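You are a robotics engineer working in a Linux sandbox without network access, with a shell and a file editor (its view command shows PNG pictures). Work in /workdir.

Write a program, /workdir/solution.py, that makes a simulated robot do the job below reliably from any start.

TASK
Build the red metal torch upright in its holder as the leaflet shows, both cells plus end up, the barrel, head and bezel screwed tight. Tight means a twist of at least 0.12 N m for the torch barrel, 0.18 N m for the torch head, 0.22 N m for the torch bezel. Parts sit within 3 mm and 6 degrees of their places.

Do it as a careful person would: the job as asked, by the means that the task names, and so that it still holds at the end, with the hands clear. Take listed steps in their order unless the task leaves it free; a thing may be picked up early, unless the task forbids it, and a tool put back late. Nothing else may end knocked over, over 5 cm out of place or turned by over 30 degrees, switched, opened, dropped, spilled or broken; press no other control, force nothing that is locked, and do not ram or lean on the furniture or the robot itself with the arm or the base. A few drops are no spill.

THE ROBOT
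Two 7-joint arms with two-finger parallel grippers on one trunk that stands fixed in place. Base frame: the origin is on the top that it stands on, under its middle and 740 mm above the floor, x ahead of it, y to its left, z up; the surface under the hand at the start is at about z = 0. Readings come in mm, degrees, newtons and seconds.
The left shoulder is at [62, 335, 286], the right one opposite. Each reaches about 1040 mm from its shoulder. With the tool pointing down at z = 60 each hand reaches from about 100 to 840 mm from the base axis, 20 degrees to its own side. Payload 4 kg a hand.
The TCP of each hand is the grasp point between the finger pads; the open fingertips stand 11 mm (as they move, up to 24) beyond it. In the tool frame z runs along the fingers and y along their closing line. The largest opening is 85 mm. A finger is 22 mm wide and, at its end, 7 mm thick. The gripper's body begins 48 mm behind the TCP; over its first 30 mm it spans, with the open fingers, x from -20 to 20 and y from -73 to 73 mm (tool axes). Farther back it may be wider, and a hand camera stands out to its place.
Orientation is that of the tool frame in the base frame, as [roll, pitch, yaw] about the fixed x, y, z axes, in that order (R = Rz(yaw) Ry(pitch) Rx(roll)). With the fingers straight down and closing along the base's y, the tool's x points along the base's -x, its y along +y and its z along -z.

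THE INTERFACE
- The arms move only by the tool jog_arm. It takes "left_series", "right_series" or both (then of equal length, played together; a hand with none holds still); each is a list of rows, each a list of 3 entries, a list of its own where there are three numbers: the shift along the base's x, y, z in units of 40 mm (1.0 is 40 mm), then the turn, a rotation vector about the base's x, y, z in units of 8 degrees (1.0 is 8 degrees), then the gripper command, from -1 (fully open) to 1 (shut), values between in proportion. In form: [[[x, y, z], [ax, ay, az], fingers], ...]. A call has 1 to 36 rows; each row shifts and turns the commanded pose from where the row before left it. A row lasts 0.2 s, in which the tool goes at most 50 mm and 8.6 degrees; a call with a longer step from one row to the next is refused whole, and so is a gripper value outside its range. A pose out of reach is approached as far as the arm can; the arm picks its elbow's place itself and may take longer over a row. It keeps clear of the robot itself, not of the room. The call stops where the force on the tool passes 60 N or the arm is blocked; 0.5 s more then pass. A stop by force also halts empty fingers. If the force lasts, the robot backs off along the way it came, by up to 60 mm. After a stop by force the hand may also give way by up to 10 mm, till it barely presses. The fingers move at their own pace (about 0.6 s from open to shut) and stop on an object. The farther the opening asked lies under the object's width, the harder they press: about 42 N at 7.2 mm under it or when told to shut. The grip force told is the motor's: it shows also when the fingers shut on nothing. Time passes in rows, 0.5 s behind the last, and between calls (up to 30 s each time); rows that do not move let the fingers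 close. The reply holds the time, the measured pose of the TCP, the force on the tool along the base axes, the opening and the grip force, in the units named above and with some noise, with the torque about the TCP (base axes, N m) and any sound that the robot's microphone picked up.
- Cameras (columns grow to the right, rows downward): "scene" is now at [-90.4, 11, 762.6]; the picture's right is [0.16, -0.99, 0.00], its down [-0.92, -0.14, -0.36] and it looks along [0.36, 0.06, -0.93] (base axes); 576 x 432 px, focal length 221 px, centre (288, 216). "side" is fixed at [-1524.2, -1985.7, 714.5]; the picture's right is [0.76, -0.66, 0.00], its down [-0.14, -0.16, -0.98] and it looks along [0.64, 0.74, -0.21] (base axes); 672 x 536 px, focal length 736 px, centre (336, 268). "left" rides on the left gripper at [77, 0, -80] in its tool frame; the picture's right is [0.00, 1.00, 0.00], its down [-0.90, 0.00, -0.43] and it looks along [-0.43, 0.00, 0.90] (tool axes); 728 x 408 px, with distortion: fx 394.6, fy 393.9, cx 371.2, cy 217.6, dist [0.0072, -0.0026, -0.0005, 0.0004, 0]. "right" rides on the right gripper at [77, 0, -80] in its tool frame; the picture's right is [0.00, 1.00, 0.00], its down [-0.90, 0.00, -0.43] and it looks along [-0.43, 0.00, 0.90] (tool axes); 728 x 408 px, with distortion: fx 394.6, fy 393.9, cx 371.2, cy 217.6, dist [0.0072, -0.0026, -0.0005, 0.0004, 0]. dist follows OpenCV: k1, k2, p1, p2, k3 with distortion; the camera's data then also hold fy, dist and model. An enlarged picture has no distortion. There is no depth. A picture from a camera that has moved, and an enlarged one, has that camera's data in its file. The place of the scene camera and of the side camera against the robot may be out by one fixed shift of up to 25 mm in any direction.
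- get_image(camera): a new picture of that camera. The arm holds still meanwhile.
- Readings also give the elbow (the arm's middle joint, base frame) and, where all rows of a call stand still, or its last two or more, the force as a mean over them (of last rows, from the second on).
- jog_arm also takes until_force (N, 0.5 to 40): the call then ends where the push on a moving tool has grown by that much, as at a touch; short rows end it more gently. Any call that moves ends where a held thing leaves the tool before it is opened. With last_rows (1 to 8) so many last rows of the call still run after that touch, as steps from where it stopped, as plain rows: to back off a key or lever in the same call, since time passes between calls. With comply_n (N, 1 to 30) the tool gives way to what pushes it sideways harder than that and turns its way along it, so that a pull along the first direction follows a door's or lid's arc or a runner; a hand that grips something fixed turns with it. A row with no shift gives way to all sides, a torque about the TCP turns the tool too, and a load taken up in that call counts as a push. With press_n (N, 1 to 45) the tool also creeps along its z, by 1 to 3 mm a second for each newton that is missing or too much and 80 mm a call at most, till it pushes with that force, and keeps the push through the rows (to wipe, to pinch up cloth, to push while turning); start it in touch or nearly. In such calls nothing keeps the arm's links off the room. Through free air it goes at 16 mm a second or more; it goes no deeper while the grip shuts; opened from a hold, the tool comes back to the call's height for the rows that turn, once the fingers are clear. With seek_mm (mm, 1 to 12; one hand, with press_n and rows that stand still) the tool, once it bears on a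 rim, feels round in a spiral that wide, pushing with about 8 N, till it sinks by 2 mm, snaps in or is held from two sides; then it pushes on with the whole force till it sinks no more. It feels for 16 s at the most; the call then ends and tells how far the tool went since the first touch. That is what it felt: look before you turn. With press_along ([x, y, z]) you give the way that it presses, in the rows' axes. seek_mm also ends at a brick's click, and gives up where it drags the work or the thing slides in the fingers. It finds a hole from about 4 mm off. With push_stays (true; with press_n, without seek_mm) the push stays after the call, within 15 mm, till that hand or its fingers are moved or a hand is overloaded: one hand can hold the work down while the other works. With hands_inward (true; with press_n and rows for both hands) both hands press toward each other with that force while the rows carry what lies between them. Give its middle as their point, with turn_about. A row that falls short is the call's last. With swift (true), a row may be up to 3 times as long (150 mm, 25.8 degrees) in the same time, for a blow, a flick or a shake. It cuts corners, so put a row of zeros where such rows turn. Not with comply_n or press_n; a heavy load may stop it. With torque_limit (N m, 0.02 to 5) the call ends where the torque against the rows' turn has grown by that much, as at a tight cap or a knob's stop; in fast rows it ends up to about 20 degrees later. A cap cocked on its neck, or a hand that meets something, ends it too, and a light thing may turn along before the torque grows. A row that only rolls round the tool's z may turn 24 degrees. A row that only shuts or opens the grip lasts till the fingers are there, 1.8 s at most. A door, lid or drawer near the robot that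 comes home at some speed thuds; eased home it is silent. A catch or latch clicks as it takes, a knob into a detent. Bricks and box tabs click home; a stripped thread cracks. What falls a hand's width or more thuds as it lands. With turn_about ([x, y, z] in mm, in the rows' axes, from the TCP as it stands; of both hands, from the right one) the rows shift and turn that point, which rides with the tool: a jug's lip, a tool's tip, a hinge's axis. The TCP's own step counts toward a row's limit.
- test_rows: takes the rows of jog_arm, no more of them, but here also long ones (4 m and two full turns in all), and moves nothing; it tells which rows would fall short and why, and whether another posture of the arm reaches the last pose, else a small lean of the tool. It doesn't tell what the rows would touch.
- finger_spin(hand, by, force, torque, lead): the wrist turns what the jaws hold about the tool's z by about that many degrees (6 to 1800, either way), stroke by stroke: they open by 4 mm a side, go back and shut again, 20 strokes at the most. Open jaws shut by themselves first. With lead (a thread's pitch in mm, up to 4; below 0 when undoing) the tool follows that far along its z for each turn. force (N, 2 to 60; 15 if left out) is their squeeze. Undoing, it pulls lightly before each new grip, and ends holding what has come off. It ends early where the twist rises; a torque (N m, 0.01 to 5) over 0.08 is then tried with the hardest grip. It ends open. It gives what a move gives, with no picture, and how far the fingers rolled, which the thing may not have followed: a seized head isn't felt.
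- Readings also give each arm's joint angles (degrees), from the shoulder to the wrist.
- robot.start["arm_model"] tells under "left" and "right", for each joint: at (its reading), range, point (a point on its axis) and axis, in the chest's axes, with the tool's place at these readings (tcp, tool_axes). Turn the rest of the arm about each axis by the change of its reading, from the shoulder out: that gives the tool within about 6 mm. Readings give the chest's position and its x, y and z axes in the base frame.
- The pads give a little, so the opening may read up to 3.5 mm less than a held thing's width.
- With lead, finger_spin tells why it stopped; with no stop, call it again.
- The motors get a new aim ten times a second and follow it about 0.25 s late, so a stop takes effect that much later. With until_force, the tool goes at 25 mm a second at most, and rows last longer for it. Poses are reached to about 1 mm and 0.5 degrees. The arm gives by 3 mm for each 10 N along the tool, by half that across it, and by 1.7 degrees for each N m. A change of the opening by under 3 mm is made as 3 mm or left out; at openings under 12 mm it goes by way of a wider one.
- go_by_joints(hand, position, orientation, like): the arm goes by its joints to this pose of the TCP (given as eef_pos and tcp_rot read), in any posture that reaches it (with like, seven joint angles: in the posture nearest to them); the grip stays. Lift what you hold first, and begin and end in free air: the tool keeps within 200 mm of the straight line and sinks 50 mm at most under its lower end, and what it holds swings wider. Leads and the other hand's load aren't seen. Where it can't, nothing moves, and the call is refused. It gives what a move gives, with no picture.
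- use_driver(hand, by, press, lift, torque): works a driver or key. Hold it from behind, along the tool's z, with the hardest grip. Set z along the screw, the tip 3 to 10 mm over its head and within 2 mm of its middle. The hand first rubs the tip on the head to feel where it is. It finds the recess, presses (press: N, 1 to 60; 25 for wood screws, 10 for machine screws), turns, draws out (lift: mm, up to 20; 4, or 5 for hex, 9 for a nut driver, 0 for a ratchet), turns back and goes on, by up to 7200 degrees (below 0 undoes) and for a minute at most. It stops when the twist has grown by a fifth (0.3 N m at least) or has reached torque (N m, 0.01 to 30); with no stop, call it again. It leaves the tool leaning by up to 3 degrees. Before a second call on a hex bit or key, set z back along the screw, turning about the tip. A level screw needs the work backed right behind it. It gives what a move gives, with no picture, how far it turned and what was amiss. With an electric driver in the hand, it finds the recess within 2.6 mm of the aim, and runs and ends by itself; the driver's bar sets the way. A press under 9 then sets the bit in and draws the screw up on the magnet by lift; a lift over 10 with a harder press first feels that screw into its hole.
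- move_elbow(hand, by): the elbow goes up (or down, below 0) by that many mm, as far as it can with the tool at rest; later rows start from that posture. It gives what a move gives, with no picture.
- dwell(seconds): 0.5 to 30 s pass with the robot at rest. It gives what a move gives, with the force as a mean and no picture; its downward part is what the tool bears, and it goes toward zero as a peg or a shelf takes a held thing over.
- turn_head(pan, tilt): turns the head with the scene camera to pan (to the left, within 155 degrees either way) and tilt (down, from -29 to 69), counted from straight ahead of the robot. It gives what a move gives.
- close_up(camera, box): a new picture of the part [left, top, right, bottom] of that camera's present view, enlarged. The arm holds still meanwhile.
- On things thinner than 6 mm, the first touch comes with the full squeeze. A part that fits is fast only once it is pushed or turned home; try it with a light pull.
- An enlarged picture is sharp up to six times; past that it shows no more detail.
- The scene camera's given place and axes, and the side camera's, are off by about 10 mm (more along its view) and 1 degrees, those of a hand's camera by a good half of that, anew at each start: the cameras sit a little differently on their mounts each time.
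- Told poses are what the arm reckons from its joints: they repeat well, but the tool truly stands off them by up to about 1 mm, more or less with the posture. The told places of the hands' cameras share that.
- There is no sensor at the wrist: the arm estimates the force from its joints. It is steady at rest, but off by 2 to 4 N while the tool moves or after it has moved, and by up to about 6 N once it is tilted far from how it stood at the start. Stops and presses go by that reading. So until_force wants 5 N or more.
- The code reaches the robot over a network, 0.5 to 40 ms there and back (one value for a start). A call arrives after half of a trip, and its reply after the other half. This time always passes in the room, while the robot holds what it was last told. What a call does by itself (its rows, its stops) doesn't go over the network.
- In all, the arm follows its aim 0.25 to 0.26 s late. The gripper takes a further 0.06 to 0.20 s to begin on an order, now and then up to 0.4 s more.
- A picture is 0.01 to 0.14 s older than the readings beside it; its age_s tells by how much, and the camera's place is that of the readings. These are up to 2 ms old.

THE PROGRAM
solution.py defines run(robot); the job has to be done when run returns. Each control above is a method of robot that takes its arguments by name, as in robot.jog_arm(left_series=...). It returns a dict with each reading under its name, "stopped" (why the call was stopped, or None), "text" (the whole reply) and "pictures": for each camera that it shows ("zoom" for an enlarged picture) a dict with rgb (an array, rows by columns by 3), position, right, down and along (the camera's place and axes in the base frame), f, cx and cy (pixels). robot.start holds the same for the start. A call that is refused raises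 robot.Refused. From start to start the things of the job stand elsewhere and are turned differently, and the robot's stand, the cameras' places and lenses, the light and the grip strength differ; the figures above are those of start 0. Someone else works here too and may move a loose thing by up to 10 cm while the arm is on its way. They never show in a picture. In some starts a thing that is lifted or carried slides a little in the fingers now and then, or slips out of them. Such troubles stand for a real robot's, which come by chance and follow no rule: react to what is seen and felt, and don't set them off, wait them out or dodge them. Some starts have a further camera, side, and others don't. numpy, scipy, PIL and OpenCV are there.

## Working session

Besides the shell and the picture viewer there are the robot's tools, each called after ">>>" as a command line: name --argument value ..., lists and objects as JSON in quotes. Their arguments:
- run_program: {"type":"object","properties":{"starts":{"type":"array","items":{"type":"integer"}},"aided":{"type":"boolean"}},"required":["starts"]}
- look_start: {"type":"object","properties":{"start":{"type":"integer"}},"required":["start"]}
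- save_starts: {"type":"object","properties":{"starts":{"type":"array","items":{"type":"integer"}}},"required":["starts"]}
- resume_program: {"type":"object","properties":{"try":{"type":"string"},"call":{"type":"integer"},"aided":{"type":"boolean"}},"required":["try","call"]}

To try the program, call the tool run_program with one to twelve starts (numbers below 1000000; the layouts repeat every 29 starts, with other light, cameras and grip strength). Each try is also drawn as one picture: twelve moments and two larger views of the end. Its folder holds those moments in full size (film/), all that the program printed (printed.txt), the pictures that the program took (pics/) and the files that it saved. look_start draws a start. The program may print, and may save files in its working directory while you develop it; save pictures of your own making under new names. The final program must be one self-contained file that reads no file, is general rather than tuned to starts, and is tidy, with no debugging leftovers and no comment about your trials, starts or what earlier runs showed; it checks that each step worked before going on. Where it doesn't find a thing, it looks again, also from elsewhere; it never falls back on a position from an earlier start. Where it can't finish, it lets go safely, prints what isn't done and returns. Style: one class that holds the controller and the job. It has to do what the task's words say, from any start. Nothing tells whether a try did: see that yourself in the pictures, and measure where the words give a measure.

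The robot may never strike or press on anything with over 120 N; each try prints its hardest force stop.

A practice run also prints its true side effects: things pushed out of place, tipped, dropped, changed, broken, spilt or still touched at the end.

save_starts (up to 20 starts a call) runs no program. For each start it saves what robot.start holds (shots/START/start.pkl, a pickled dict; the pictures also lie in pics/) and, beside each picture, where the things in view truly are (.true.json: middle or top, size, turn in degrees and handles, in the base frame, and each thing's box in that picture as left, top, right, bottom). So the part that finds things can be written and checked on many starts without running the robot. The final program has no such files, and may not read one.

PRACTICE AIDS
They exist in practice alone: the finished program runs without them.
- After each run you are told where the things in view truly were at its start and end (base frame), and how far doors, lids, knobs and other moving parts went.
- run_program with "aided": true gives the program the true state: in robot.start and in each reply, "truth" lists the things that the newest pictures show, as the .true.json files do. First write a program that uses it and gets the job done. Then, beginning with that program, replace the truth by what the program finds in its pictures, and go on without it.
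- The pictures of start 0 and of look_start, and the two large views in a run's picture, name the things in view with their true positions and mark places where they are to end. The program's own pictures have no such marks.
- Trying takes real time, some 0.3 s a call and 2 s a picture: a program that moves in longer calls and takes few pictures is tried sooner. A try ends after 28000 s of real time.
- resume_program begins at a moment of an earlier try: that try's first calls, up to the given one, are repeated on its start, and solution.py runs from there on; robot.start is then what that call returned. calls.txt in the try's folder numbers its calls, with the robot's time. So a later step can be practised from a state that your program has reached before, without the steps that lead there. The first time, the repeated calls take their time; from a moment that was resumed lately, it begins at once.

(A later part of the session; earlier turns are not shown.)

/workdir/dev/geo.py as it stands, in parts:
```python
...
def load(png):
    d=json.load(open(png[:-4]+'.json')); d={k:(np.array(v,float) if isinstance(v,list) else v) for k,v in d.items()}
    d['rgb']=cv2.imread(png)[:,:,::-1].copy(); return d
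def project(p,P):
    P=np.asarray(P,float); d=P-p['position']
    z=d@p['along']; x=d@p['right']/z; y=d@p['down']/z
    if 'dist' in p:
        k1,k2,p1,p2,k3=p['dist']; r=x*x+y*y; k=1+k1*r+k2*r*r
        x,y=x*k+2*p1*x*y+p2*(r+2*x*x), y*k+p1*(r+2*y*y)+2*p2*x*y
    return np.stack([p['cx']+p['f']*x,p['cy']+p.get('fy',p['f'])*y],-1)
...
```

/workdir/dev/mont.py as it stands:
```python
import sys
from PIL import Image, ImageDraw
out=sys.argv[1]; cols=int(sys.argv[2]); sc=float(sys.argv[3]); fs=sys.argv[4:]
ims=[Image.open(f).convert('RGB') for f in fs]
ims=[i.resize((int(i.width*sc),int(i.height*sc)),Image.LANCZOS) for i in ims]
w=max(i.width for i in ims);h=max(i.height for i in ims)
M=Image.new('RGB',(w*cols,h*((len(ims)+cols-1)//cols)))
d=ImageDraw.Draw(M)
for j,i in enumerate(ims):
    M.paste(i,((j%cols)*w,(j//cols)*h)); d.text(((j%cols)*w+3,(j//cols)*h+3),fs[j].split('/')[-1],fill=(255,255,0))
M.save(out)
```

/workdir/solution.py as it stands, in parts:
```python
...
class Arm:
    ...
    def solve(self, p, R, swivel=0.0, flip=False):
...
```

>>> run_program --starts '[0]' --aided true

```text
start 0: the program ran to its end; ended at 49 s after 24 calls; force stops 0; side effects: none; picture: runs/006_start0/film.png
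truly, at the start (base frame, mm): tail cap middle [157.0, 270.0, 16.0], turned 141.0 degrees; round cell middle [-28.0, 225.0, 25.0], turned -154.0 degrees; round cell middle [150.0, 99.0, 25.0], turned -169.0 degrees; led holder middle [48.0, -124.0, 7.0], turned -37.0 degrees; wide reflector middle [196.0, -303.0, 12.0], turned -161.0 degrees; round lens middle [304.0, 14.0, 5.0], turned -151.0 degrees; torch barrel middle [327.0, -139.0, 16.0], turned 133.0 degrees; torch head middle [316.0, -204.0, 21.0], turned 102.0 degrees; torch bezel middle [160.0, -164.0, 10.0], turned 109.0 degrees; leaflet middle [471.0, -27.0, 133.0], turned -88.0 degrees; lens carton middle [540.0, -370.0, 45.0], turned -93.0 degrees; barrel peg middle [245.0, 130.0, 14.0], turned -90.0 degrees; reflector carton middle [535.0, 315.0, 60.0], turned -88.0 degrees; burnt module middle [245.0, -560.0, 20.0], turned -70.0 degrees
truly, at the end (base frame, mm): tail cap middle [157.0, 270.0, 16.0], turned 141.0 degrees; round cell middle [-28.0, 225.0, 25.0], turned -154.0 degrees; round cell middle [150.0, 99.0, 25.0], turned -169.0 degrees; led holder middle [48.0, -124.0, 7.0], turned -37.0 degrees; wide reflector middle [196.0, -303.0, 12.0], turned -161.0 degrees; round lens middle [304.0, 14.0, 5.0], turned -151.0 degrees; torch barrel middle [327.0, -139.0, 16.0], turned 133.0 degrees; torch head middle [316.0, -204.0, 21.0], turned 102.0 degrees; torch bezel middle [160.0, -164.0, 10.0], turned 109.0 degrees; leaflet middle [471.0, -27.0, 133.0], turned -88.0 degrees; barrel peg middle [245.0, 130.0, 14.0], turned -90.0 degrees; reflector carton middle [535.0, 315.0, 60.0], turned -88.0 degrees; lens carton middle [540.0, -370.0, 45.0], turned -93.0 degrees
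left dt 3.6 dq 45.0 [-0.6  0.1  0.2 -0.2 -0.9  0.2  0.4] [-0.21  0.19  0.36] [-0.26 -0.02  0.47] None
clock: 3.6
left_eef_pos: [400.1, 328.9, 854.6]
left_tcp_rot: ight_elbow: [254.9, -507.0, 613.9]
chest position: [0.0, 0.1, 285.7]
chest axes: [[1.0, 0.0, 0.0], [0.0, 1.0, 0.0], [0.0, 0.0, 1.0]]
head pan, tilt: [9.0, 68.8]
right dt 4.4 dq 83.0 [ 1.6  0.1  0.5 -0.2  1.   0.2 -0.4] [0.13 0.45 0.18] [0.04 0.12 0.29] None
ik [  44.     24.23    0.02   49.12   -0.01  106.65 -133.98] [0.]
left dt 16.0 dq 304.0 [ 1.2  -0.13  2.48  0.18 -1.19 -0.15  0.78] [ 0.  -0.   0.1] [0.03 0.39 0.11] None
ik [ 44.    24.23   0.02  49.13  -0.01 106.65 -43.98] [0.]
left dt 5.2 dq 89.0 [-0.8   0.07 -1.52  0.07  0.61 -0.05 -0.22] [-0.1  0.1 -0.3] [-0.09 -0.04  0.53] None
ik [ 38.32  17.9    0.04  86.21  -0.01  75.89 -38.27] [0.]
left dt 2.4 dq 37.0 [-1.12 -0.   -1.44  0.09  0.41 -0.09 -0.23] [-0.1  0.1 -0.2] [ 0.01 -0.42  0.17] None
ik [-38.39  17.91   0.05  87.13 -47.47 112.97 124.76] [0.]
right dt 3.1 dq 52.0 [-0.51 -0.11 -0.45  0.27 -0.03 -0.27  0.04] [-0.5 -0.5  0. ] [-0.37 -0.32  0.21] None
ik [-27.36  35.44   0.05 118.51 -69.27 110.82 155.36] [0.]
refused it found no way there; nothing moved
ik [  38.32   17.9     0.04   86.2    -0.01   75.9  -128.27] [0.]
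left dt 5.2 dq 90.0 [ 1.58 -0.    2.26 -0.   -0.79  0.1   0.67] [0.1 0.1 0. ] [0.19 0.09 0.04] None
```

```bash
cd /workdir; python3 dev/mont.py /tmp/a.png 3 0.85 $(ls runs/006_start0/pics/*.png | grep -v /000)
```

```text
(no output)
```

View /tmp/a.png

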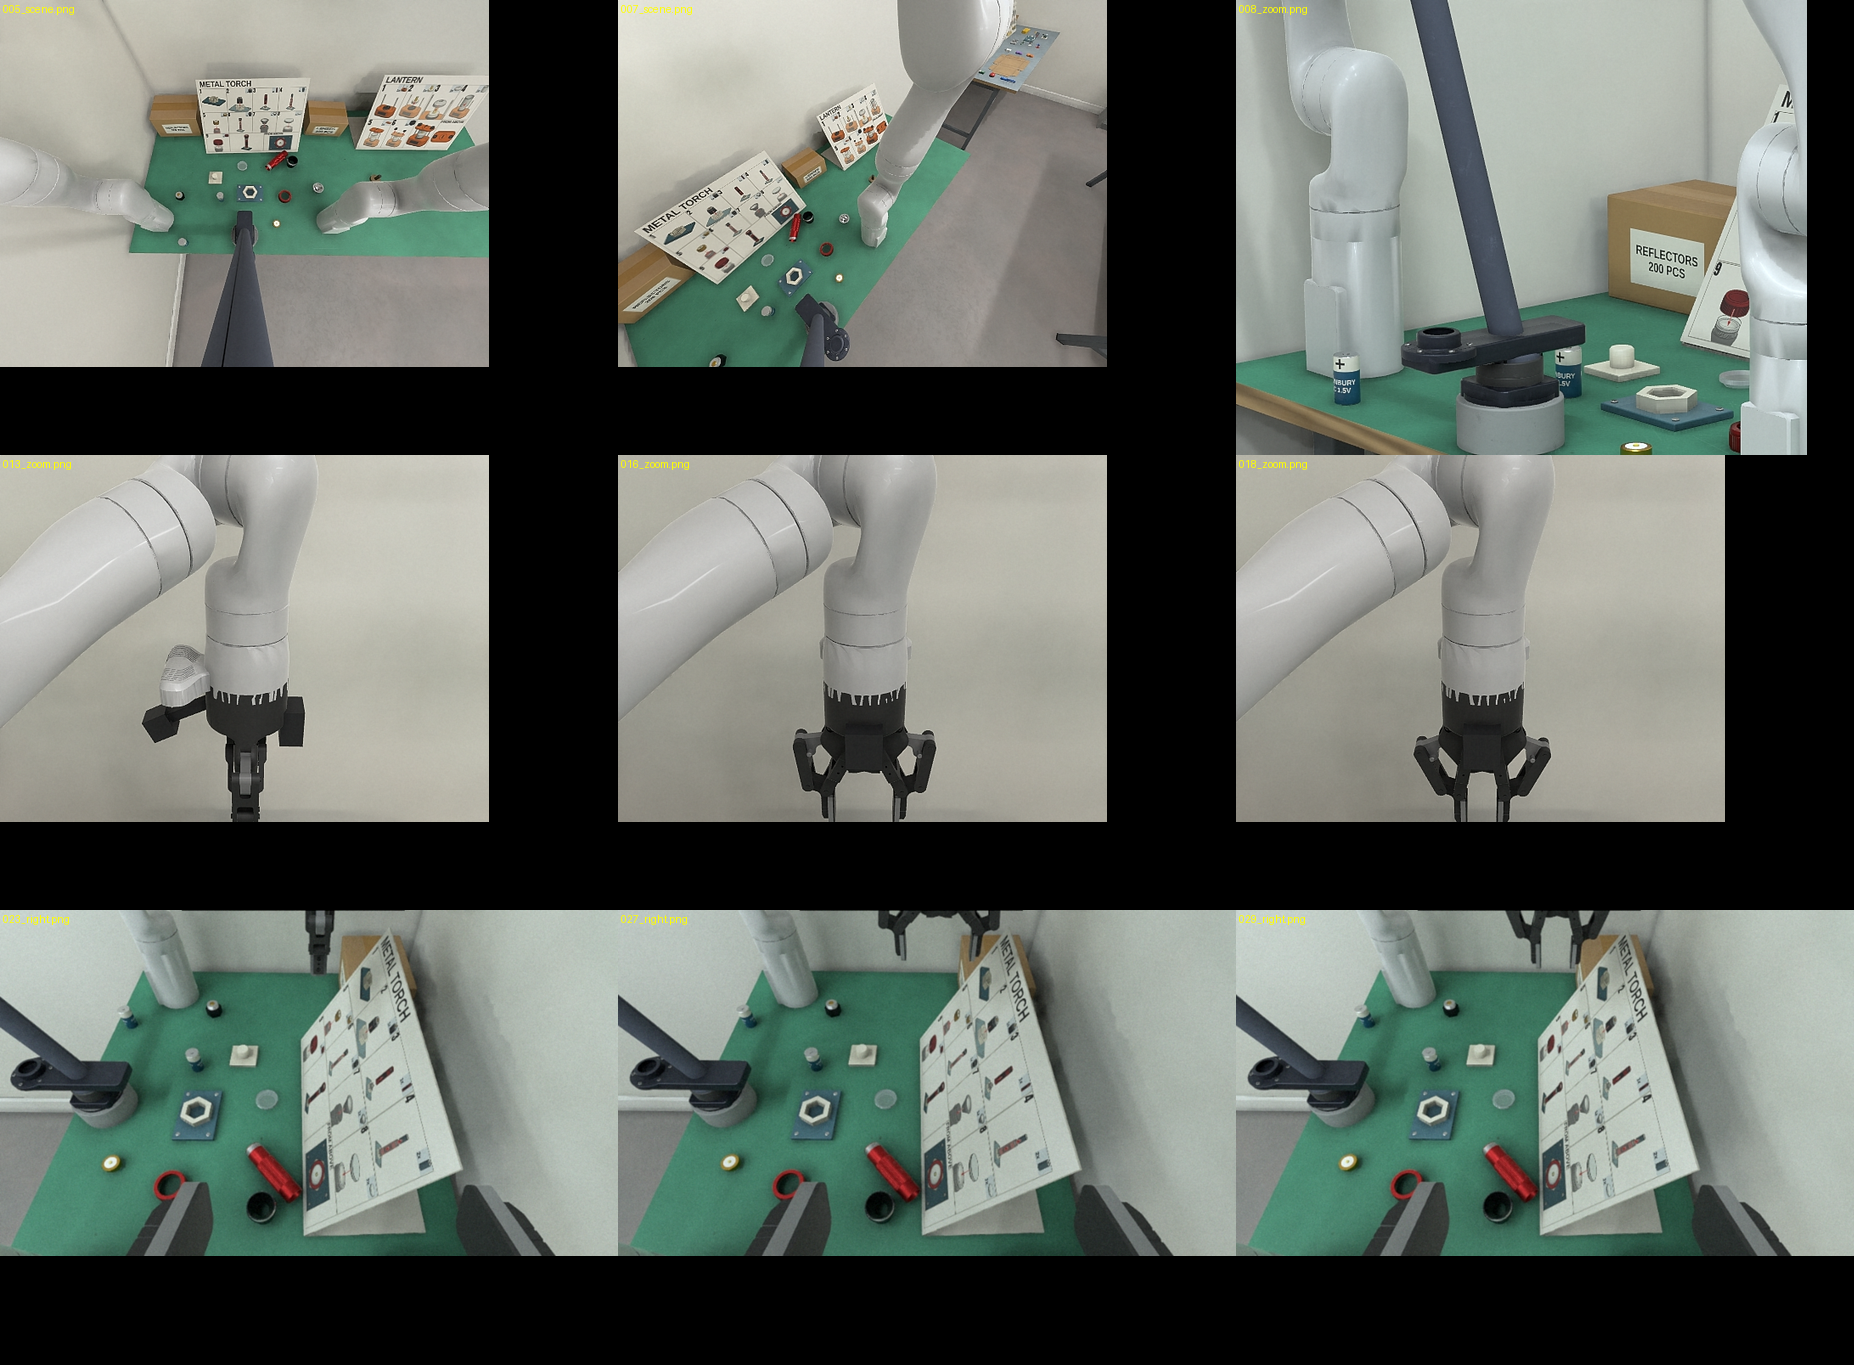

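```bash
cd /workdir; cat >> dev/geo.py <<'E'
def plane(p,O,U,V,ur,vr,s,grid=20):
    """rectify on plane O+u*U+v*V, u to the right, v upward, with a labelled grid"""
    O,U,V=map(lambda a:np.array(a,float),(O,U,V))
    u,v=np.meshgrid(np.arange(ur[0],ur[1],s),np.arange(vr[1],vr[0],-s))
    uv=project(p,O+u[...,None]*U+v[...,None]*V).astype(np.float32)
    im=cv2.remap(p['rgb'],uv[...,0]-.5,uv[...,1]-.5,cv2.INTER_CUBIC)
    im=(255*(im/255.)**0.7).astype(np.uint8); ov=im.copy()
    for a in np.arange(np.ceil(ur[0]/grid)*grid,ur[1],grid):
        x=int((a-ur[0])/s); cv2.line(ov,(x,0),(x,im.shape[0]),(255,0,255),1)
    for a in np.arange(np.ceil(vr[0]/grid)*grid,vr[1],grid):
        y=int((vr[1]-a)/s); cv2.line(ov,(0,y),(im.shape[1],y),(255,0,255),1)
    im=cv2.addWeighted(im,.75,ov,.25,0)
    for a in np.arange(np.ceil(ur[0]/grid/2)*grid*2,ur[1],grid*2): cv2.putText(im,'%d'%a,(int((a-ur[0])/s)-8,10),0,.35,(255,255,0))
    for a in np.arange(np.ceil(vr[0]/grid/2)*grid*2,vr[1],grid*2): cv2.putText(im,'%d'%a,(0,int((vr[1]-a)/s)+3),0,.35,(255,255,0))
    return im
def hcat(ims,f):
    H=max(i.shape[0] for i in ims); cv2.imwrite(f,np.hstack([np.pad(i,((0,H-i.shape[0]),(0,4),(0,0))) for i in ims])[:,:,::-1])
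E
python3 - <<'E'
import sys; sys.path.insert(0,'dev')
from geo import *
d='runs/006_start0/pics/'
a=plane(load(d+'013_zoom.png'),[400,0,450],[0,1,0],[0,0,1],(-100,130),(-30,330),.6)
b=plane(load(d+'016_zoom.png'),[400,0,450],[0,1,0],[0,0,1],(-110,110),(-30,330),.6)
c=plane(load(d+'008_zoom.png'),[0,0,0],[1,0,0],[0,0,1],(-200,140),(-30,330),.6)
e=plane(load(d+'023_right.png'),[0,0,0],[1,0,0],[0,1,0],(-150,720),(-350,520),1.45,50)
hcat([a,b,c,e],'/tmp/a.png')
E
```

```text
(no output)
```

View /tmp/a.png

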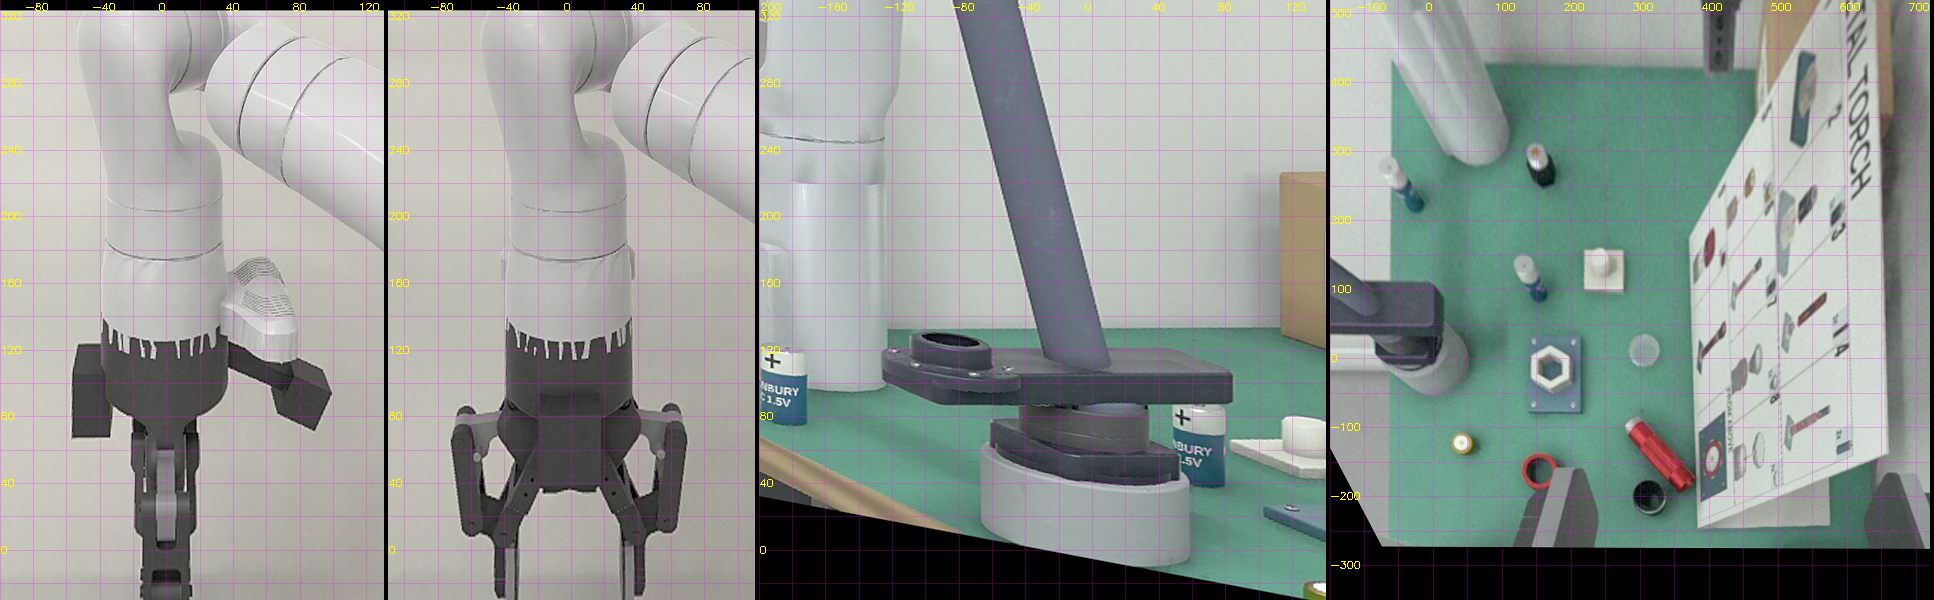

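```bash
cd /workdir
cat > dev/p1_kin.py <<'E'
UP = np.array([0.0, 0.0, 1.0])
HANDS = ("left", "right")


class Setback(Exception):
    """A step did not work; it may be tried again."""


# ---------------------------------------------------------------- geometry

def unit(v):
    return v / (np.linalg.norm(v, axis=-1, keepdims=True) + 1e-12)


def turns(axis, degrees):
    """Rotation matrices about one unit axis, for an angle or an array of them."""
    a = np.radians(degrees)[..., None, None]
    x, y, z = axis
    k = np.array([[0, -z, y], [z, 0, -x], [-y, x, 0]])
    return np.eye(3) + np.sin(a) * k + (1 - np.cos(a)) * (k @ k)


def tool_frame(yaw, tilt):
    """Fingers down and closing level, the camera's side toward yaw, the tips swung that way by tilt."""
    return turns(UP, yaw) @ np.diag([1.0, -1.0, -1.0]) @ turns([0, 1, 0], tilt)


def grid(*axes):
    """Every combination of the given values, as one flat array for each."""
    return [a.ravel() for a in np.meshgrid(*[np.asarray(a, float) for a in axes], indexing="ij")]


def cylinder(foot, top, radius):
    foot, top = np.array(foot, float), np.array(top, float)
    return np.r_[(foot + top) / 2, unit(top - foot), np.linalg.norm(top - foot) / 2, radius]


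def cylinder_distance(points, cylinders):
    """Signed distance from each point to the nearest of the cylinders."""
    best = np.full(points.shape[:-1], 1e4, np.float32)
    for c in np.float32(cylinders):
        d = points - c[:3]
        along = d @ c[3:6]
        across = np.sqrt(np.maximum(np.einsum("...i,...i", d, d) - along ** 2, 0)) - c[7]
        along = np.abs(along) - c[6]
        outside = np.hypot(np.maximum(along, 0), np.maximum(across, 0))
        best = np.minimum(best, outside + np.minimum(np.maximum(along, across), 0))
    return best


# ---------------------------------------------------------------- the arms

def arm_from(model, chest):
    """The arm's joints with all readings at zero, in the base frame."""
    R, t = np.eye(3), np.zeros(3)
    points, axes = [], []
    for point, axis, at in zip(model["point"], model["axis"], model["at"]):
        point, axis = np.array(point), unit(np.array(axis))
        points.append(R @ point + t + chest)
        axes.append(np.round(R @ axis))
        back = turns(axis, -at)
        t, R = R @ (point - back @ point) + t, R @ back
    points, tcp = np.array(points), R @ np.array(model["tcp"]) + t + chest
    low, high = np.array(model["range"], float).T
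    return Record(points=points, axes=np.array(axes), tcp=tcp, low=low, high=high,
                  tool=np.round(R @ np.array(model["tool_axes"]).T), shoulder=np.r_[points[0, :2], points[1, 2]],
                  upper=points[3, 2] - points[1, 2], fore=points[5, 2] - points[3, 2], hand=tcp[2] - points[5, 2])


def forward(arm, q):
    """TCP, tool axes, joint points and joint axes for each row of joint angles."""
    q = np.atleast_2d(q)
    R, t = np.tile(np.eye(3), (len(q), 1, 1)), np.zeros((len(q), 3))
    points, axes = [], []
    for k in range(7):
        points.append(R @ arm.points[k] + t)
        axes.append(R @ arm.axes[k])
        R = R @ turns(arm.axes[k], q[:, k])
        t = points[-1] - R @ arm.points[k]
    return R @ arm.tcp + t, R @ arm.tool, np.stack(points, 1), np.stack(axes, 1)


def follow(arm, q, p, R, steps=3):
    """The least joint motion from q to the poses, as a jog makes it; NaN where they are out of reach."""
    lost = np.isnan(q[:, 0])
    q = np.nan_to_num(q)
    for step in range(steps + 1):
        at, frame, points, axes = forward(arm, q)
        off = np.hstack([(p - at) / 300, Rotation.from_matrix(R @ frame.transpose(0, 2, 1)).as_rotvec()])
        if step < steps:
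            J = np.concatenate([np.cross(axes, at[:, None] - points) / 300, axes], 2)
            gain = np.linalg.solve(J.transpose(0, 2, 1) @ J + 1e-5 * np.eye(6), off[..., None])
            q = q + np.clip(np.degrees((J @ gain)[..., 0]), -25, 25)
    q[lost | (np.linalg.norm(off, axis=1) > 0.002) | (joint_room(arm, q) < 0)] = np.nan
    return q


def joint_room(arm, q):
    """Degrees left to the nearest joint limit, beyond a reserve."""
    return (np.minimum(q - arm.low, arm.high - q) - [8, 8, 8, 3, 8, 3, 6]).min(-1)


def ball_joint(R, small):
    """Angles about z, y and z that make R, with the one at index small within a quarter turn."""
    a = np.degrees(np.stack([np.arctan2(R[:, 1, 2], R[:, 0, 2]), np.arccos(np.clip(R[:, 2, 2], -1, 1)),
                             np.arctan2(R[:, 2, 1], -R[:, 2, 0])], 1))
    return np.where(np.abs(a[:, [small]]) > 90, a * [1, -1, 1] + [180, 0, 180], a)


def inverse(arm, p, R, swivel):
    """Joint angles for the poses with the elbow up, swung sideways by swivel; NaN where out of reach."""
    d = p - arm.hand * R[:, :, 2] - arm.shoulder
    n, d = np.clip(np.linalg.norm(d, axis=1), 200, arm.upper + arm.fore - 1), unit(d)
    up = unit(UP - d * d[:, 2:])
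    side, s = np.cross(up, d), np.radians(swivel)[:, None]
    up, side = np.cos(s) * up + np.sin(s) * side, np.cos(s) * side - np.sin(s) * up
    lift = np.arccos((arm.upper ** 2 + n ** 2 - arm.fore ** 2) / (2 * arm.upper * n))[:, None]
    bend = 180 - np.degrees(np.arccos((arm.upper ** 2 + arm.fore ** 2 - n ** 2) / (2 * arm.upper * arm.fore)))
    z = np.cos(lift) * d + np.sin(lift) * up
    upper = np.stack([np.cross(side, z), side, z], 2)
    wrist = (upper @ turns([0, 1, 0], bend)).transpose(0, 2, 1) @ R @ arm.tool.T
    q = np.hstack([ball_joint(upper, 2), bend[:, None], ball_joint(wrist, 0)])
    return follow(arm, (q * arm.axes.sum(1) + 180) % 360 - 180, p, R, 4)


def tip_length(width):
    """How far the fingertips stand beyond the TCP at this opening."""
    return np.sqrt(57.15 ** 2 - (width / 2 - 5) ** 2) - 32.2


def finger_balls(width):
    """Balls (x, y, z, radius) in the tool frame that fill the two finger pads."""
    tip, y = tip_length(width), width / 2
    return np.array([(x, side * (y + r), tip - back, r) for side in (-1, 1)
                     for back, r, xs in ((3.7, 3.7, (-7.5, 0, 7.5)), (11, 4, (-7.5, 0, 7.5)),
                                         (20, 6, (-6, 6)), (31, 7, (-6, 6))) for x in xs])


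def body_balls(width):
    """Balls that fill the gripper's linkage and body, its camera and the wrist."""
    tip, y = tip_length(width), width / 2
    balls = [(79, 0, -93, 25), (-41, 0, -88, 23), (-41, 0, -110, 23), (0, 0, -105, 42), (0, 0, -140, 42),
             (0, 0, -175, 42), (0, 0, -215, 43), (0, 0, -260, 52)]
    for side in (-1, 1):
        balls += [(55, side * 20, -148, 31), (0, side * 18, -69, 23), (0, side * 52, -68, 22),
                  (0, side * (y + 54) / 2, (tip - 112) / 2, 22)]
        balls += [(x, side * (y + 19), tip - 45, 14) for x in (-6, 6)]
    return np.array(balls, float)


def link_balls(points):
    """Centres (for each posture) and radii of balls that fill the upper arm and the forearm."""
    shoulder, elbow, wrist = points[:, [1]], points[:, [3]], points[:, [5]]
    upper, fore = np.linspace(0, 1, 8)[:, None], np.linspace(0, 1, 7)[1:, None]
    centres = np.concatenate([shoulder + upper * (elbow - shoulder), elbow + fore * (wrist - elbow)], 1)
    return centres, np.array([64, 58, 50, 50, 50, 50, 58, 64, 56, 48, 44, 44, 46, 56.0])


MAST = [cylinder((0, 0, 0), (0, 0, 85), 54), cylinder((-10, 0, 100), (-165, 0, 740), 18),
        cylinder((-165, 0, 700), (-165, 0, 950), 110)]
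MAST += [cylinder((x, 0, 82), (x, 0, 120), 39) for x in (-88, -45, 0, 42)]
E
cat > dev/p0_head.py <<'E'
"""Builds the metal torch in its holder, in the leaflet's order. Lengths are in mm, angles in degrees."""
import heapq
from types import SimpleNamespace as Record

import cv2
import numpy as np
from scipy import ndimage
from scipy.optimize import least_squares
from scipy.spatial.transform import Rotation

E
cat > dev/p2_pic.py <<'E'


# ---------------------------------------------------------------- pictures

def picture_from(shot):
    axes = Rotation.from_matrix(np.array([shot["right"], shot["down"], shot["along"]], float).T).as_matrix()
    return Record(rgb=np.ascontiguousarray(shot["rgb"], np.uint8), at=np.array(shot["position"], float), axes=axes,
                  focal=np.array([shot["f"], shot.get("fy", shot["f"])], float),
                  centre=np.array([shot["cx"], shot["cy"]], float) - 0.5,
                  dist=np.array(shot.get("dist", np.zeros(5)), float))


def project(picture, points):
    """Pixel (column, row) of each base point; far outside the picture for what lies behind the camera."""
    d = (points - picture.at) @ picture.axes
    x, y = (np.clip(d[..., k] / np.maximum(d[..., 2], 1e-3), -3, 3) for k in (0, 1))
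    if picture.dist.any():
        k1, k2, p1, p2, k3 = picture.dist
        r = np.minimum(x * x + y * y, 2)
        k = 1 + r * (k1 + r * (k2 + r * k3))
        x, y = x * k + 2 * p1 * x * y + p2 * (r + 2 * x * x), y * k + p1 * (r + 2 * y * y) + 2 * p2 * x * y
    return np.stack([x, y], -1) * picture.focal + picture.centre


def in_frame(picture, pixels, border=0):
    return ((pixels >= border) & (pixels <= np.array(picture.rgb.shape[1::-1]) - 1 - border)).all(-1)


def sample(image, pixels):
    """The image's values at a two-dimensional array of pixels."""
    return cv2.remap(image, np.float32(pixels), None, cv2.INTER_LINEAR, borderMode=cv2.BORDER_REPLICATE)


def tints(rgb):
    """Red against green, blue against green and brightness, as logarithms."""
    r, g, b = np.moveaxis(np.log(np.float32(rgb) + 12), -1, 0)
    return np.stack([r - g, b - g, g], -1)


def mat_tint(rgb):
    """The tints of the green mat in this picture, or None if it shows none."""
    t = tints(rgb[::4, ::4]).reshape(-1, 3)
    t = t[(t[:, 0] < -0.25) & (t[:, 1] < 0) & (t[:, 1] - t[:, 0] > 0.1) & (t[:, 2] > 4)]
    return np.median(t, 0) if len(t) > 200 else None


def is_mat(t):
    """Where tints, taken against the mat's, are those of the mat in light or shade."""
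    shade = np.minimum(t[..., 2], 0)
    return (np.abs(t[..., 0] + 0.06 * shade) < 0.13) & (np.abs(t[..., 1]) < 0.1) & (t[..., 2] > -1.0)


def screened(eye, points, balls):
    """Which points are hidden from the eye by any of the balls (x, y, z, radius)."""
    rays = np.float32(points.reshape(-1, 3) - eye)
    length = np.linalg.norm(rays, axis=1)
    to_ball = np.float32(balls[:, :3] - eye)
    along = np.clip((rays / length[:, None]) @ to_ball.T, 0, length[:, None])
    hidden = ((to_ball ** 2).sum(1) - along ** 2 < balls[:, 3] ** 2) & (along > 0) & (along < length[:, None])
    return hidden.any(1).reshape(points.shape[:-1])


def disc(radius):
    return cv2.getStructuringElement(cv2.MORPH_ELLIPSE, (2 * int(radius) + 1,) * 2)
E
cat > dev/p4_ctl.py <<'E'


# ---------------------------------------------------------------- the job

CELL = 4.0
TALLEST = 280.0
BENCH = np.stack(np.meshgrid(np.arange(-360, 720, CELL), np.arange(-1000, 1000, CELL), [0.0], indexing="ij"), -1)[:, :, 0]
LEVELS = np.arange(0, TALLEST, 2 * CELL)


class TorchJob:
    def __init__(self, robot):
        self.robot = robot
        self.state = robot.start
        self.rng = np.random.default_rng(0)
        self.arms = {h: arm_from(robot.start["arm_model"][h], np.array(robot.start["chest position"])) for h in HANDS}
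        self.opening = {h: 85.0 for h in HANDS}
        self.load = {h: None for h in HANDS}
        self.lens, self.correction, self.calibrated = {}, {h: np.zeros(6) for h in HANDS}, set()
        for hand in HANDS:
            lens, (p, R) = picture_from(robot.start["pictures"][hand]), self.pose(hand)
            lens.at, lens.axes = R.T @ (lens.at - p), R.T @ lens.axes
            self.lens[hand] = lens
        self.fixed = list(MAST)
        for arm in self.arms.values():
            x, y, z = arm.shoulder
            self.fixed += [cylinder((x, y, 0), (x, y, z), 48), cylinder((x - 36, y, 0), (x - 36, y, 110), 32)]
        self.room = None
        self.bulk = None
        self.views = []
        self.things = []

    # ------------------------------------------------------------ readings and moves

    def call(self, control, **arguments):
        reply = getattr(self.robot, control)(**arguments)
        if "left_eef_pos" in reply:
            self.state = reply
        return reply

    def pose(self, hand):
        return (np.array(self.state[hand + "_eef_pos"], float),
                Rotation.from_euler("xyz", self.state[hand + "_tcp_rot"], degrees=True).as_matrix())

    def joints(self, hand):
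        return np.array(self.state[hand + "_joint angles"], float)

    def width(self, hand):
        return float(self.state[hand + "_grip_width"])

    def jog(self, hand, steps, **options):
        """Plays (shift, turn) steps; returns why the arm stopped early, or None."""
        fingers = float(np.clip(1 - self.opening[hand] / 42.5, -1, 1))
        rows = [[[float(v) / 40 for v in shift], [float(v) / 8 for v in turn], fingers] for shift, turn in steps]
        for first in range(0, len(rows), 36):
            stopped = self.call("jog_arm", **{hand + "_series": rows[first:first + 36]}, **options)["stopped"]
            if stopped:
                return stopped
        return None

    def move(self, hand, p, R=None, step=20.0, **options):
        """A straight move of the TCP, in rows of at most step."""
        at, frame = self.pose(hand)
        turn = Rotation.from_matrix((frame if R is None else R) @ frame.T).as_rotvec(degrees=True)
        n = int(max(1, np.ceil(np.linalg.norm(p - at) / step), np.ceil(np.linalg.norm(turn) / 6)))
        return self.jog(hand, [((p - at) / n, turn / n)] * n, **options)

    def set_fingers(self, hand, opening):
        self.opening[hand] = float(np.clip(opening, 0, 85))
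        self.jog(hand, [(np.zeros(3), np.zeros(3))])

    # ------------------------------------------------------------ keeping clear

    def robot_balls(self, hand, q=None, width=None):
        """Balls (x, y, z, radius) that fill this arm and its hand."""
        p, R, points, _ = forward(self.arms[hand], self.joints(hand) if q is None else q)
        width = self.width(hand) if width is None else width
        tool, (centres, radii) = np.vstack([finger_balls(width), body_balls(width)]), link_balls(points)
        return np.vstack([np.c_[tool[:, :3] @ R[0].T + p, tool[:, 3]], np.c_[centres[0], radii]])

    def screens(self, hand, q=None, width=None):
        """Balls for all of the robot that may stand between this hand's camera (or the head's) and the bench."""
        balls = [np.c_[c[:3] + np.linspace(-1, 1, int(2.5 * c[6] / c[7]) + 2)[:, None] * max(c[6] - c[7] / 2, 0) * c[3:6],
                       np.full(int(2.5 * c[6] / c[7]) + 2, 1.05 * c[7])] for c in self.fixed if c[7] < 100]
        for h in HANDS:
            own = self.robot_balls(h, q, width) if h == hand else self.robot_balls(h)
            balls.append(np.delete(own, len(finger_balls(0)), 0) if h == hand else own)
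        return np.vstack(balls)

    def solids(self, skip=()):
        return [c for thing in self.things if not any(thing is s for s in skip) for c in thing_cylinders(thing)]

    def room_distance(self, points):
        """Distance to the walls and to the bulky things on the bench."""
        low, high = self.room
        walls = np.minimum(points[..., :2] - low, high - points[..., :2]).min(-1)
        if self.bulk is None:
            return np.minimum(walls, points[..., 2] - TALLEST)
        index = np.round((points - BENCH[0, 0]) / [CELL, CELL, 2 * CELL]).astype(int)
        index = np.clip(index, 0, np.array(self.bulk.shape) - 1)
        above = np.maximum(points[..., 2] - (self.bulk.shape[2] - 1) * 2 * CELL, 0)
        return np.minimum(walls, self.bulk[index[..., 0], index[..., 1], index[..., 2]] + above)

    def clearance(self, hand, q, width, touch=(), load=None):
        """The room to spare round the arm in each posture (below 0: too close). Fingers may be at things in touch."""
        spare = np.full(len(q), -1e3)
        good = ~np.isnan(q[:, 0])
        if not good.any():
            return spare
        p, R, points, _ = forward(self.arms[hand], q[good])

        def placed(balls):
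            return np.float32(p[:, None] + balls[:, :3] @ R.transpose(0, 2, 1)), balls[:, 3]

        def apart(a, ra, b, rb):
            return (np.linalg.norm(a[:, :, None] - b[:, None], axis=-1) - ra[:, None] - rb).min((1, 2))

        (body, rb), (links, rl) = placed(body_balls(width)), link_balls(points)
        tips, rt = placed(finger_balls(width) if load is None else np.vstack([finger_balls(width), load]))
        other = self.robot_balls(HANDS[hand == "left"])[len(finger_balls(0)):]
        links, upper = np.float32(links), slice(0, 5)
        gaps = [apart(body, rb, links[:, upper], rl[upper]) - 15, apart(tips, rt, links[:, upper], rl[upper]) - 15,
                apart(body[:, [0, 8, 14]], rb[[0, 8, 14]], links[:, 7:12], rl[7:12]) - 20]
        for centres, radii, reserve, solids, floor in ((tips, rt, 1, self.solids(touch), 50 if touch else 0),
                                                       (body, rb, 4, self.solids(), 0),
                                                       (links[:, 3:], rl[3:], 12, self.solids(), 0)):
            near = np.minimum(cylinder_distance(centres, solids), self.room_distance(centres) - 3)
            near = np.minimum(near, cylinder_distance(centres, self.fixed) - 10)
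            gaps += [(np.minimum(near, centres[..., 2] + floor) - radii).min(1) - reserve,
                     apart(centres, radii, np.float32(other[None, :, :3]), other[:, 3]) - 25]
        spare[good] = np.min(gaps, 0)
        return spare

    def route(self, hand, goal):
        """Postures from the present one to the goal with clear straight lines in joint space between them."""
        arm, start, width = self.arms[hand], self.joints(hand), self.width(hand)
        load = self.load_balls(hand)
        ends = np.array([start, goal])
        at_ends = self.clearance(hand, ends, width, load=load)

        def clear(a, b):
            line = np.linspace(a, b, int(np.abs((b - a) * [1, 1, 1, 1, 0.7, 0.7, 0.3]).max() / 1.5) + 2)
            from_ends = np.abs(line[:, None] - ends).max(2)
            need = np.minimum(12, (np.minimum(at_ends, 12) - 2 + 0.4 * from_ends).min(1))
            return (self.clearance(hand, line, width, load=load) >= need).all()

        if clear(start, goal):
            return [goal]
        p, R, _, _ = forward(arm, ends)
        raised, nodes = ends, [ends]
        for height in (50, 100, 170, 250):
            raised = follow(arm, raised, p + height * UP, R, 5)
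            nodes.append(raised)
        for spread in (15, 35):
            share = self.rng.random((60, 1))
            between = start + share * (goal - start) + self.rng.normal(0, spread, (60, 7)) - [0, 15, 0, 10, 0, 0, 0]
            nodes.append(np.clip(between, arm.low + 10, arm.high - 10))
            spots = np.vstack(nodes)
            spots = spots[(np.arange(len(spots)) < 2) | (self.clearance(hand, spots, width, load=load) > 12)]
            cost = np.linalg.norm((spots[:, None] - spots) * [1, 1, 1, 1, 0.6, 0.6, 0.3], axis=2) + 15
            queue, reached = [(0.0, 0.0, [0])], set()
            for _ in range(1500):
                if not queue:
                    break
                _, so_far, path = heapq.heappop(queue)
                last = path[-1]
                if last in reached or (last and not clear(spots[path[-2]], spots[last])):
                    continue
                if last == 1:
                    return list(spots[path[1:]])
                reached.add(last)
                for k in set(range(len(spots))) - reached:
                    heapq.heappush(queue, (so_far + cost[last, k] + cost[k, 1], so_far + cost[last, k], path + [k]))
        raise Setback("no clear way for the %s arm" % hand)

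    def travel(self, hand, goal):
        """Takes the arm through free air to this posture, in pieces that are nearly straight for the tool too."""
        arm = self.arms[hand]
        if np.abs(goal - self.joints(hand)).max() < 0.5:
            return
        for target in self.route(hand, goal):
            start = self.joints(hand)
            ends = forward(arm, np.linspace(start, target, 3))[0]
            pieces = int(np.sqrt(np.linalg.norm(ends[1] - (ends[0] + ends[2]) / 2) / 35)) + 1
            for q in np.linspace(start, target, pieces + 1)[1:]:
                p, R, _, _ = forward(arm, q)
                try:
                    reply = self.call("go_by_joints", hand=hand, position=p[0].tolist(), like=q.tolist(),
                                      orientation=Rotation.from_matrix(R[0]).as_euler("xyz", degrees=True).tolist())
                except self.robot.Refused as refusal:
                    raise Setback("the %s arm cannot go there: %s" % (hand, refusal))
                if reply["stopped"]:
                    raise Setback("the %s arm was stopped: %s" % (hand, reply["stopped"]))

    def travel_to_any(self, hand, goals):
        """Travels to the first of these postures that can be reached; returns its index."""
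        for index, goal in enumerate(goals[:5]):
            try:
                self.travel(hand, goal)
                return index
            except Setback as setback:
                print(setback)
                if self.load[hand] and not self.holding(hand):
                    raise
        raise Setback("the %s arm reaches none of the poses" % hand)

    def park(self, hand):
        """Stands the arm up over its own base, above the other arm's work."""
        if self.joints(hand)[3] > 40 or self.pose(hand)[0][2] < 800:
            roll = float(np.clip(self.joints(hand)[6], -120, 120))
            self.travel_to_any(hand, [np.array([0, -lean, 0, 32, 0, 95, roll], float) for lean in (8, 2, 14)])

    def take_turn(self, hand):
        """Gives the bench to this hand."""
        self.park(HANDS[hand == "left"])

    def load_balls(self, hand):
        return None

    # ------------------------------------------------------------ cameras

    def camera_at(self, hand, p, R):
        """The hand's camera with the tool at this pose."""
        lens = self.lens[hand]
        return self.corrected(hand, Record(**{**vars(lens), "at": p + R @ lens.at, "axes": R @ lens.axes}))

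    def corrected(self, hand, told, correction=None):
        c = self.correction[hand] if correction is None else correction
        return Record(**{**vars(told), "told": told, "at": told.at + told.axes @ c[:3],
                         "axes": told.axes @ Rotation.from_rotvec(c[3:], degrees=True).as_matrix()})

    def snap(self, hand, point=None, radius=None):
        """A picture from the hand's camera: all of its view, or enlarged round a point."""
        if point is None:
            shot = self.call("get_image", camera=hand)["pictures"][hand]
        else:
            camera = self.camera_at(hand, *self.pose(hand))
            size = np.array(camera.rgb.shape[1::-1])
            half = size * np.clip(1.1 * camera.focal[1] * radius / ((point - camera.at) @ camera.axes[:, 2]) / size[1],
                                  1 / 12, 0.45)
            middle = np.clip(project(camera, point), half, size - half)
            box = np.r_[np.ceil(middle - half), np.floor(middle + half)].astype(int).tolist()
            shot = self.call("close_up", camera=hand, box=box)["pictures"]["zoom"]
        picture = self.corrected(hand, picture_from(shot))
        picture.hand, picture.screens = hand, self.screens(hand)
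        return picture

    # ------------------------------------------------------------ the bench

    def find_room(self):
        """The arms keep over the bench or where the robot already stood, for walls may adjoin it."""
        self.call("turn_head", pan=0, tilt=69)
        mat = np.zeros(BENCH.shape[:2], bool)
        for shot in (self.robot.start["pictures"]["scene"], self.call("get_image", camera="scene")["pictures"]["scene"]):
            picture = picture_from(shot)
            pixels, t = project(picture, BENCH), tints(picture.rgb)
            mat |= is_mat(sample(t - mat_tint(picture.rgb), pixels)) & in_frame(picture, pixels)
        self.stood = np.vstack([self.robot_balls(h) for h in HANDS] + [[*MAST[2][:3], 70]])
        self.set_room(mat, 15)

    def set_room(self, mat, doubt):
        seen = BENCH[cv2.morphologyEx(np.uint8(mat), cv2.MORPH_OPEN, disc(3)) > 0][:, :2]
        self.bench = np.percentile(seen, [0.3, 99.7], axis=0)
        low = np.minimum(self.bench[0] + doubt, (self.stood[:, :2] - self.stood[:, 3:]).min(0) - 16)
        high = np.maximum(self.bench[1] - doubt, (self.stood[:, :2] + self.stood[:, 3:]).max(0) + 16)
        self.room = (low, high)

    def lookouts(self, hand, heights=(430, 520), count=500):
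        """Random clear postures from which the hand's camera looks down on the bench."""
        side = np.sign(self.arms[hand].shoulder[1])
        eye = np.c_[self.rng.uniform(-60, 480, count), side * self.rng.uniform(-150, 800, count),
                    self.rng.uniform(*heights, count)]
        R = tool_frame(self.rng.uniform(-180, 180, count), self.rng.uniform(5, 35, count))
        q = inverse(self.arms[hand], eye - R @ self.lens[hand].at, R, self.rng.normal(0, 12, count))
        return q[self.clearance(hand, q, 85) > 15]

    def cover(self, hand, spots, wanted, enough):
        """Yields pictures from lookouts, chosen one by one to show as much as possible of what is still wanted."""
        self.take_turn(hand)
        self.set_fingers(hand, 85)
        q = self.lookouts(hand)
        shown = np.zeros((len(q), len(spots)), bool)
        for k, (p, R) in enumerate(zip(*forward(self.arms[hand], q)[:2])):
            camera = self.camera_at(hand, p, R)
            steep = unit(camera.at - spots)[:, 2] > 0.8
            shown[k] = in_frame(camera, project(camera, spots), 25) & steep
            shown[k, shown[k]] = ~screened(camera.at, spots[shown[k]], self.screens(hand, q[k], 85) + [0, 0, 0, 8])
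        while len(q):
            gain = shown @ wanted
            k = np.argmax(gain / (1 + np.abs(q - self.joints(hand)).max(1) / 500))
            if gain[k] < enough:
                return
            try:
                self.travel(hand, q[k])
            except Setback as setback:
                print(setback)
            else:
                wanted[shown[k]] *= 0.25
                yield self.snap(hand)
            q, shown = np.delete(q, k, 0), np.delete(shown, k, 0)

    def survey(self):
        """Looks over the bench with both hands' cameras."""
        x, y = grid(np.arange(max(self.bench[0, 0], -80), min(self.bench[1, 0], 440), 30),
                    np.arange(max(self.bench[0, 1], -720), min(self.bench[1, 1], 820), 30))
        spots = np.c_[x, y, 0 * x]
        spots = spots[cylinder_distance(spots + 20 * UP, self.fixed) > 15]
        wanted = np.ones(len(spots))
        for hand in HANDS:
            own = np.sign(self.arms[hand].shoulder[1]) * spots[:, 1] > -30
            mine = wanted * own if hand == HANDS[0] else wanted
            for picture in self.cover(hand, spots, mine, 22):
                self.views.append(picture)
            wanted = np.where(own, mine, wanted)
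E
cat > dev/x_dev.py <<'E'


# ---- dev hooks
import pickle as _pk, time as _tm, traceback as _tb
np.set_printoptions(precision=2, suppress=True, linewidth=170)
_LOG = open('log.txt', 'w')
def log(*a):
    _LOG.write(' '.join(str(x) for x in a) + '\n'); _LOG.flush()
def dump(name, obj):
    _pk.dump(obj, open(name + '.pkl', 'wb'))
E
cat > dev/x_survey.py <<'E'
def thing_cylinders(t): return t.cyl
def run(robot):
    j=TorchJob(robot); t0=_tm.time()
    j.find_room(); log('room',j.room,j.bench)
    for h in HANDS: j.move(h,j.pose(h)[0]+90*UP,step=30)
    j.survey()
    for h in HANDS: j.park(h)
    log(len(j.views),j.state['clock'],_tm.time()-t0,_tm.process_time())
    dump('views',j.views)
E
cat > dev/build.sh <<'E'
#!/bin/bash
cd /workdir/dev; cat p[0-9]*.py "$@" > ../solution.py; python3 -m py_compile ../solution.py
E
chmod +x dev/build.sh; dev/build.sh x_dev.py x_survey.py
```

```text
(no output)
```

>>> run_program --starts '[2,8,14]' --aided true

```text
start 2: the program ran to its end; ended at 63 s after 34 calls; force stops 0; side effects: none; picture: runs/007_start2/film.png
truly, at the start (base frame, mm): tail cap middle [119.0, 163.0, 16.0], turned 127.0 degrees; round cell middle [46.0, 223.0, 25.0], turned -115.0 degrees; round cell middle [293.0, 229.0, 25.0], turned 111.0 degrees; led holder middle [161.0, -281.0, 7.0], turned -92.0 degrees; wide reflector middle [194.0, 71.0, 12.0], turned 4.0 degrees; round lens middle [216.0, -124.0, 5.0], turned -12.0 degrees; torch barrel middle [272.0, 18.0, 16.0], turned 78.0 degrees; torch head middle [287.0, -341.0, 21.0], turned 14.0 degrees; torch bezel middle [289.0, -28.0, 10.0], turned -118.0 degrees; leaflet middle [504.0, -33.0, 133.0], turned -92.0 degrees; barrel peg middle [290.0, 104.0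, 14.0], turned -108.0 degrees; reflector carton middle [535.0, 315.0, 60.0], turned -88.0 degrees
truly, at the end (base frame, mm): tail cap middle [119.0, 163.0, 16.0], turned 127.0 degrees; round cell middle [46.0, 223.0, 25.0], turned -115.0 degrees; round cell middle [293.0, 229.0, 25.0], turned 111.0 degrees; led holder middle [161.0, -281.0, 7.0], turned -92.0 degrees; wide reflector middle [194.0, 71.0, 12.0], turned 4.0 degrees; round lens middle [216.0, -124.0, 5.0], turned -12.0 degrees; torch barrel middle [272.0, 18.0, 16.0], turned 78.0 degrees; torch head middle [287.0, -341.0, 21.0], turned 14.0 degrees; torch bezel middle [289.0, -28.0, 10.0], turned -118.0 degrees

start 8: the program ran to its end; ended at 65 s after 40 calls; force stops 0; side effects: none; picture: runs/007_start8/film.png
truly, at the start (base frame, mm): tail cap middle [288.0, 632.0, 16.0], turned 35.0 degrees; round cell middle [29.0, 619.0, 25.0], turned 24.0 degrees; round cell middle [284.0, 433.0, 25.0], turned 63.0 degrees; led holder middle [55.0, 231.0, 7.0], turned 172.0 degrees; wide reflector middle [63.0, 122.0, 12.0], turned 23.0 degrees; round lens middle [153.0, 255.0, 5.0], turned -1.0 degrees; torch barrel middle [332.0, 296.0, 16.0], turned 40.0 degrees; torch head middle [253.0, 242.0, 21.0], turned -117.0 degrees; torch bezel middle [246.0, 126.0, 10.0], turned 123.0 degrees; reflector carton middle [535.0, 715.0, 60.0], turned -88.0 degrees; leaflet middle [481.0, 357.0, 133.0], turned -80.0 degrees; lens carton middle [540.0, 30.0, 45.0], turned -93.0 degrees; barrel peg middle [245.0, 530.0, 14.0], turned -90.0 degrees; burnt module middle [245.0, -160.0, 20.0], turned -70.0 degrees
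truly, at the end (base frame, mm): tail cap middle [288.0, 632.0, 16.0], turned 35.0 degrees; round cell middle [29.0, 619.0, 25.0], turned 24.0 degrees; round cell middle [284.0, 433.0, 25.0], turned 63.0 degrees; led holder middle [55.0, 231.0, 7.0], turned 172.0 degrees; wide reflector middle [63.0, 122.0, 12.0], turned 23.0 degrees; round lens middle [153.0, 255.0, 5.0], turned -1.0 degrees; torch barrel middle [332.0, 296.0, 16.0], turned 40.0 degrees; torch head middle [253.0, 242.0, 21.0], turned -117.0 degrees; torch bezel middle [246.0, 126.0, 10.0], turned 123.0 degrees

start 14: the program ran to its end; ended at 80 s after 44 calls; force stops 0; side effects: none; picture: runs/007_start14/film.png
truly, at the start (base frame, mm): tail cap middle [314.0, -314.0, 16.0], turned -52.0 degrees; round cell middle [277.0, -528.0, 25.0], turned 107.0 degrees; round cell middle [197.0, -596.0, 25.0], turned 162.0 degrees; led holder middle [302.0, -167.0, 7.0], turned 95.0 degrees; wide reflector middle [205.0, -187.0, 12.0], turned -37.0 degrees; round lens middle [133.0, 38.0, 5.0], turned -75.0 degrees; torch barrel middle [23.0, -190.0, 16.0], turned -78.0 degrees; torch head middle [188.0, -438.0, 21.0], turned -167.0 degrees; torch bezel middle [115.0, -120.0, 10.0], turned 174.0 degrees; barrel peg middle [105.0, -480.0, 14.0], turned 90.0 degrees
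truly, at the end (base frame, mm): tail cap middle [314.0, -314.0, 16.0], turned -52.0 degrees; round cell middle [277.0, -528.0, 25.0], turned 107.0 degrees; round cell middle [197.0, -596.0, 25.0], turned 162.0 degrees; led holder middle [302.0, -167.0, 7.0], turned 95.0 degrees; wide reflector middle [205.0, -187.0, 12.0], turned -37.0 degrees; round lens middle [133.0, 38.0, 5.0], turned -75.0 degrees; torch barrel middle [23.0, -190.0, 16.0], turned -78.0 degrees; torch head middle [188.0, -438.0, 21.0], turned -167.0 degrees; torch bezel middle [115.0, -120.0, 10.0], turned 174.0 degrees
```

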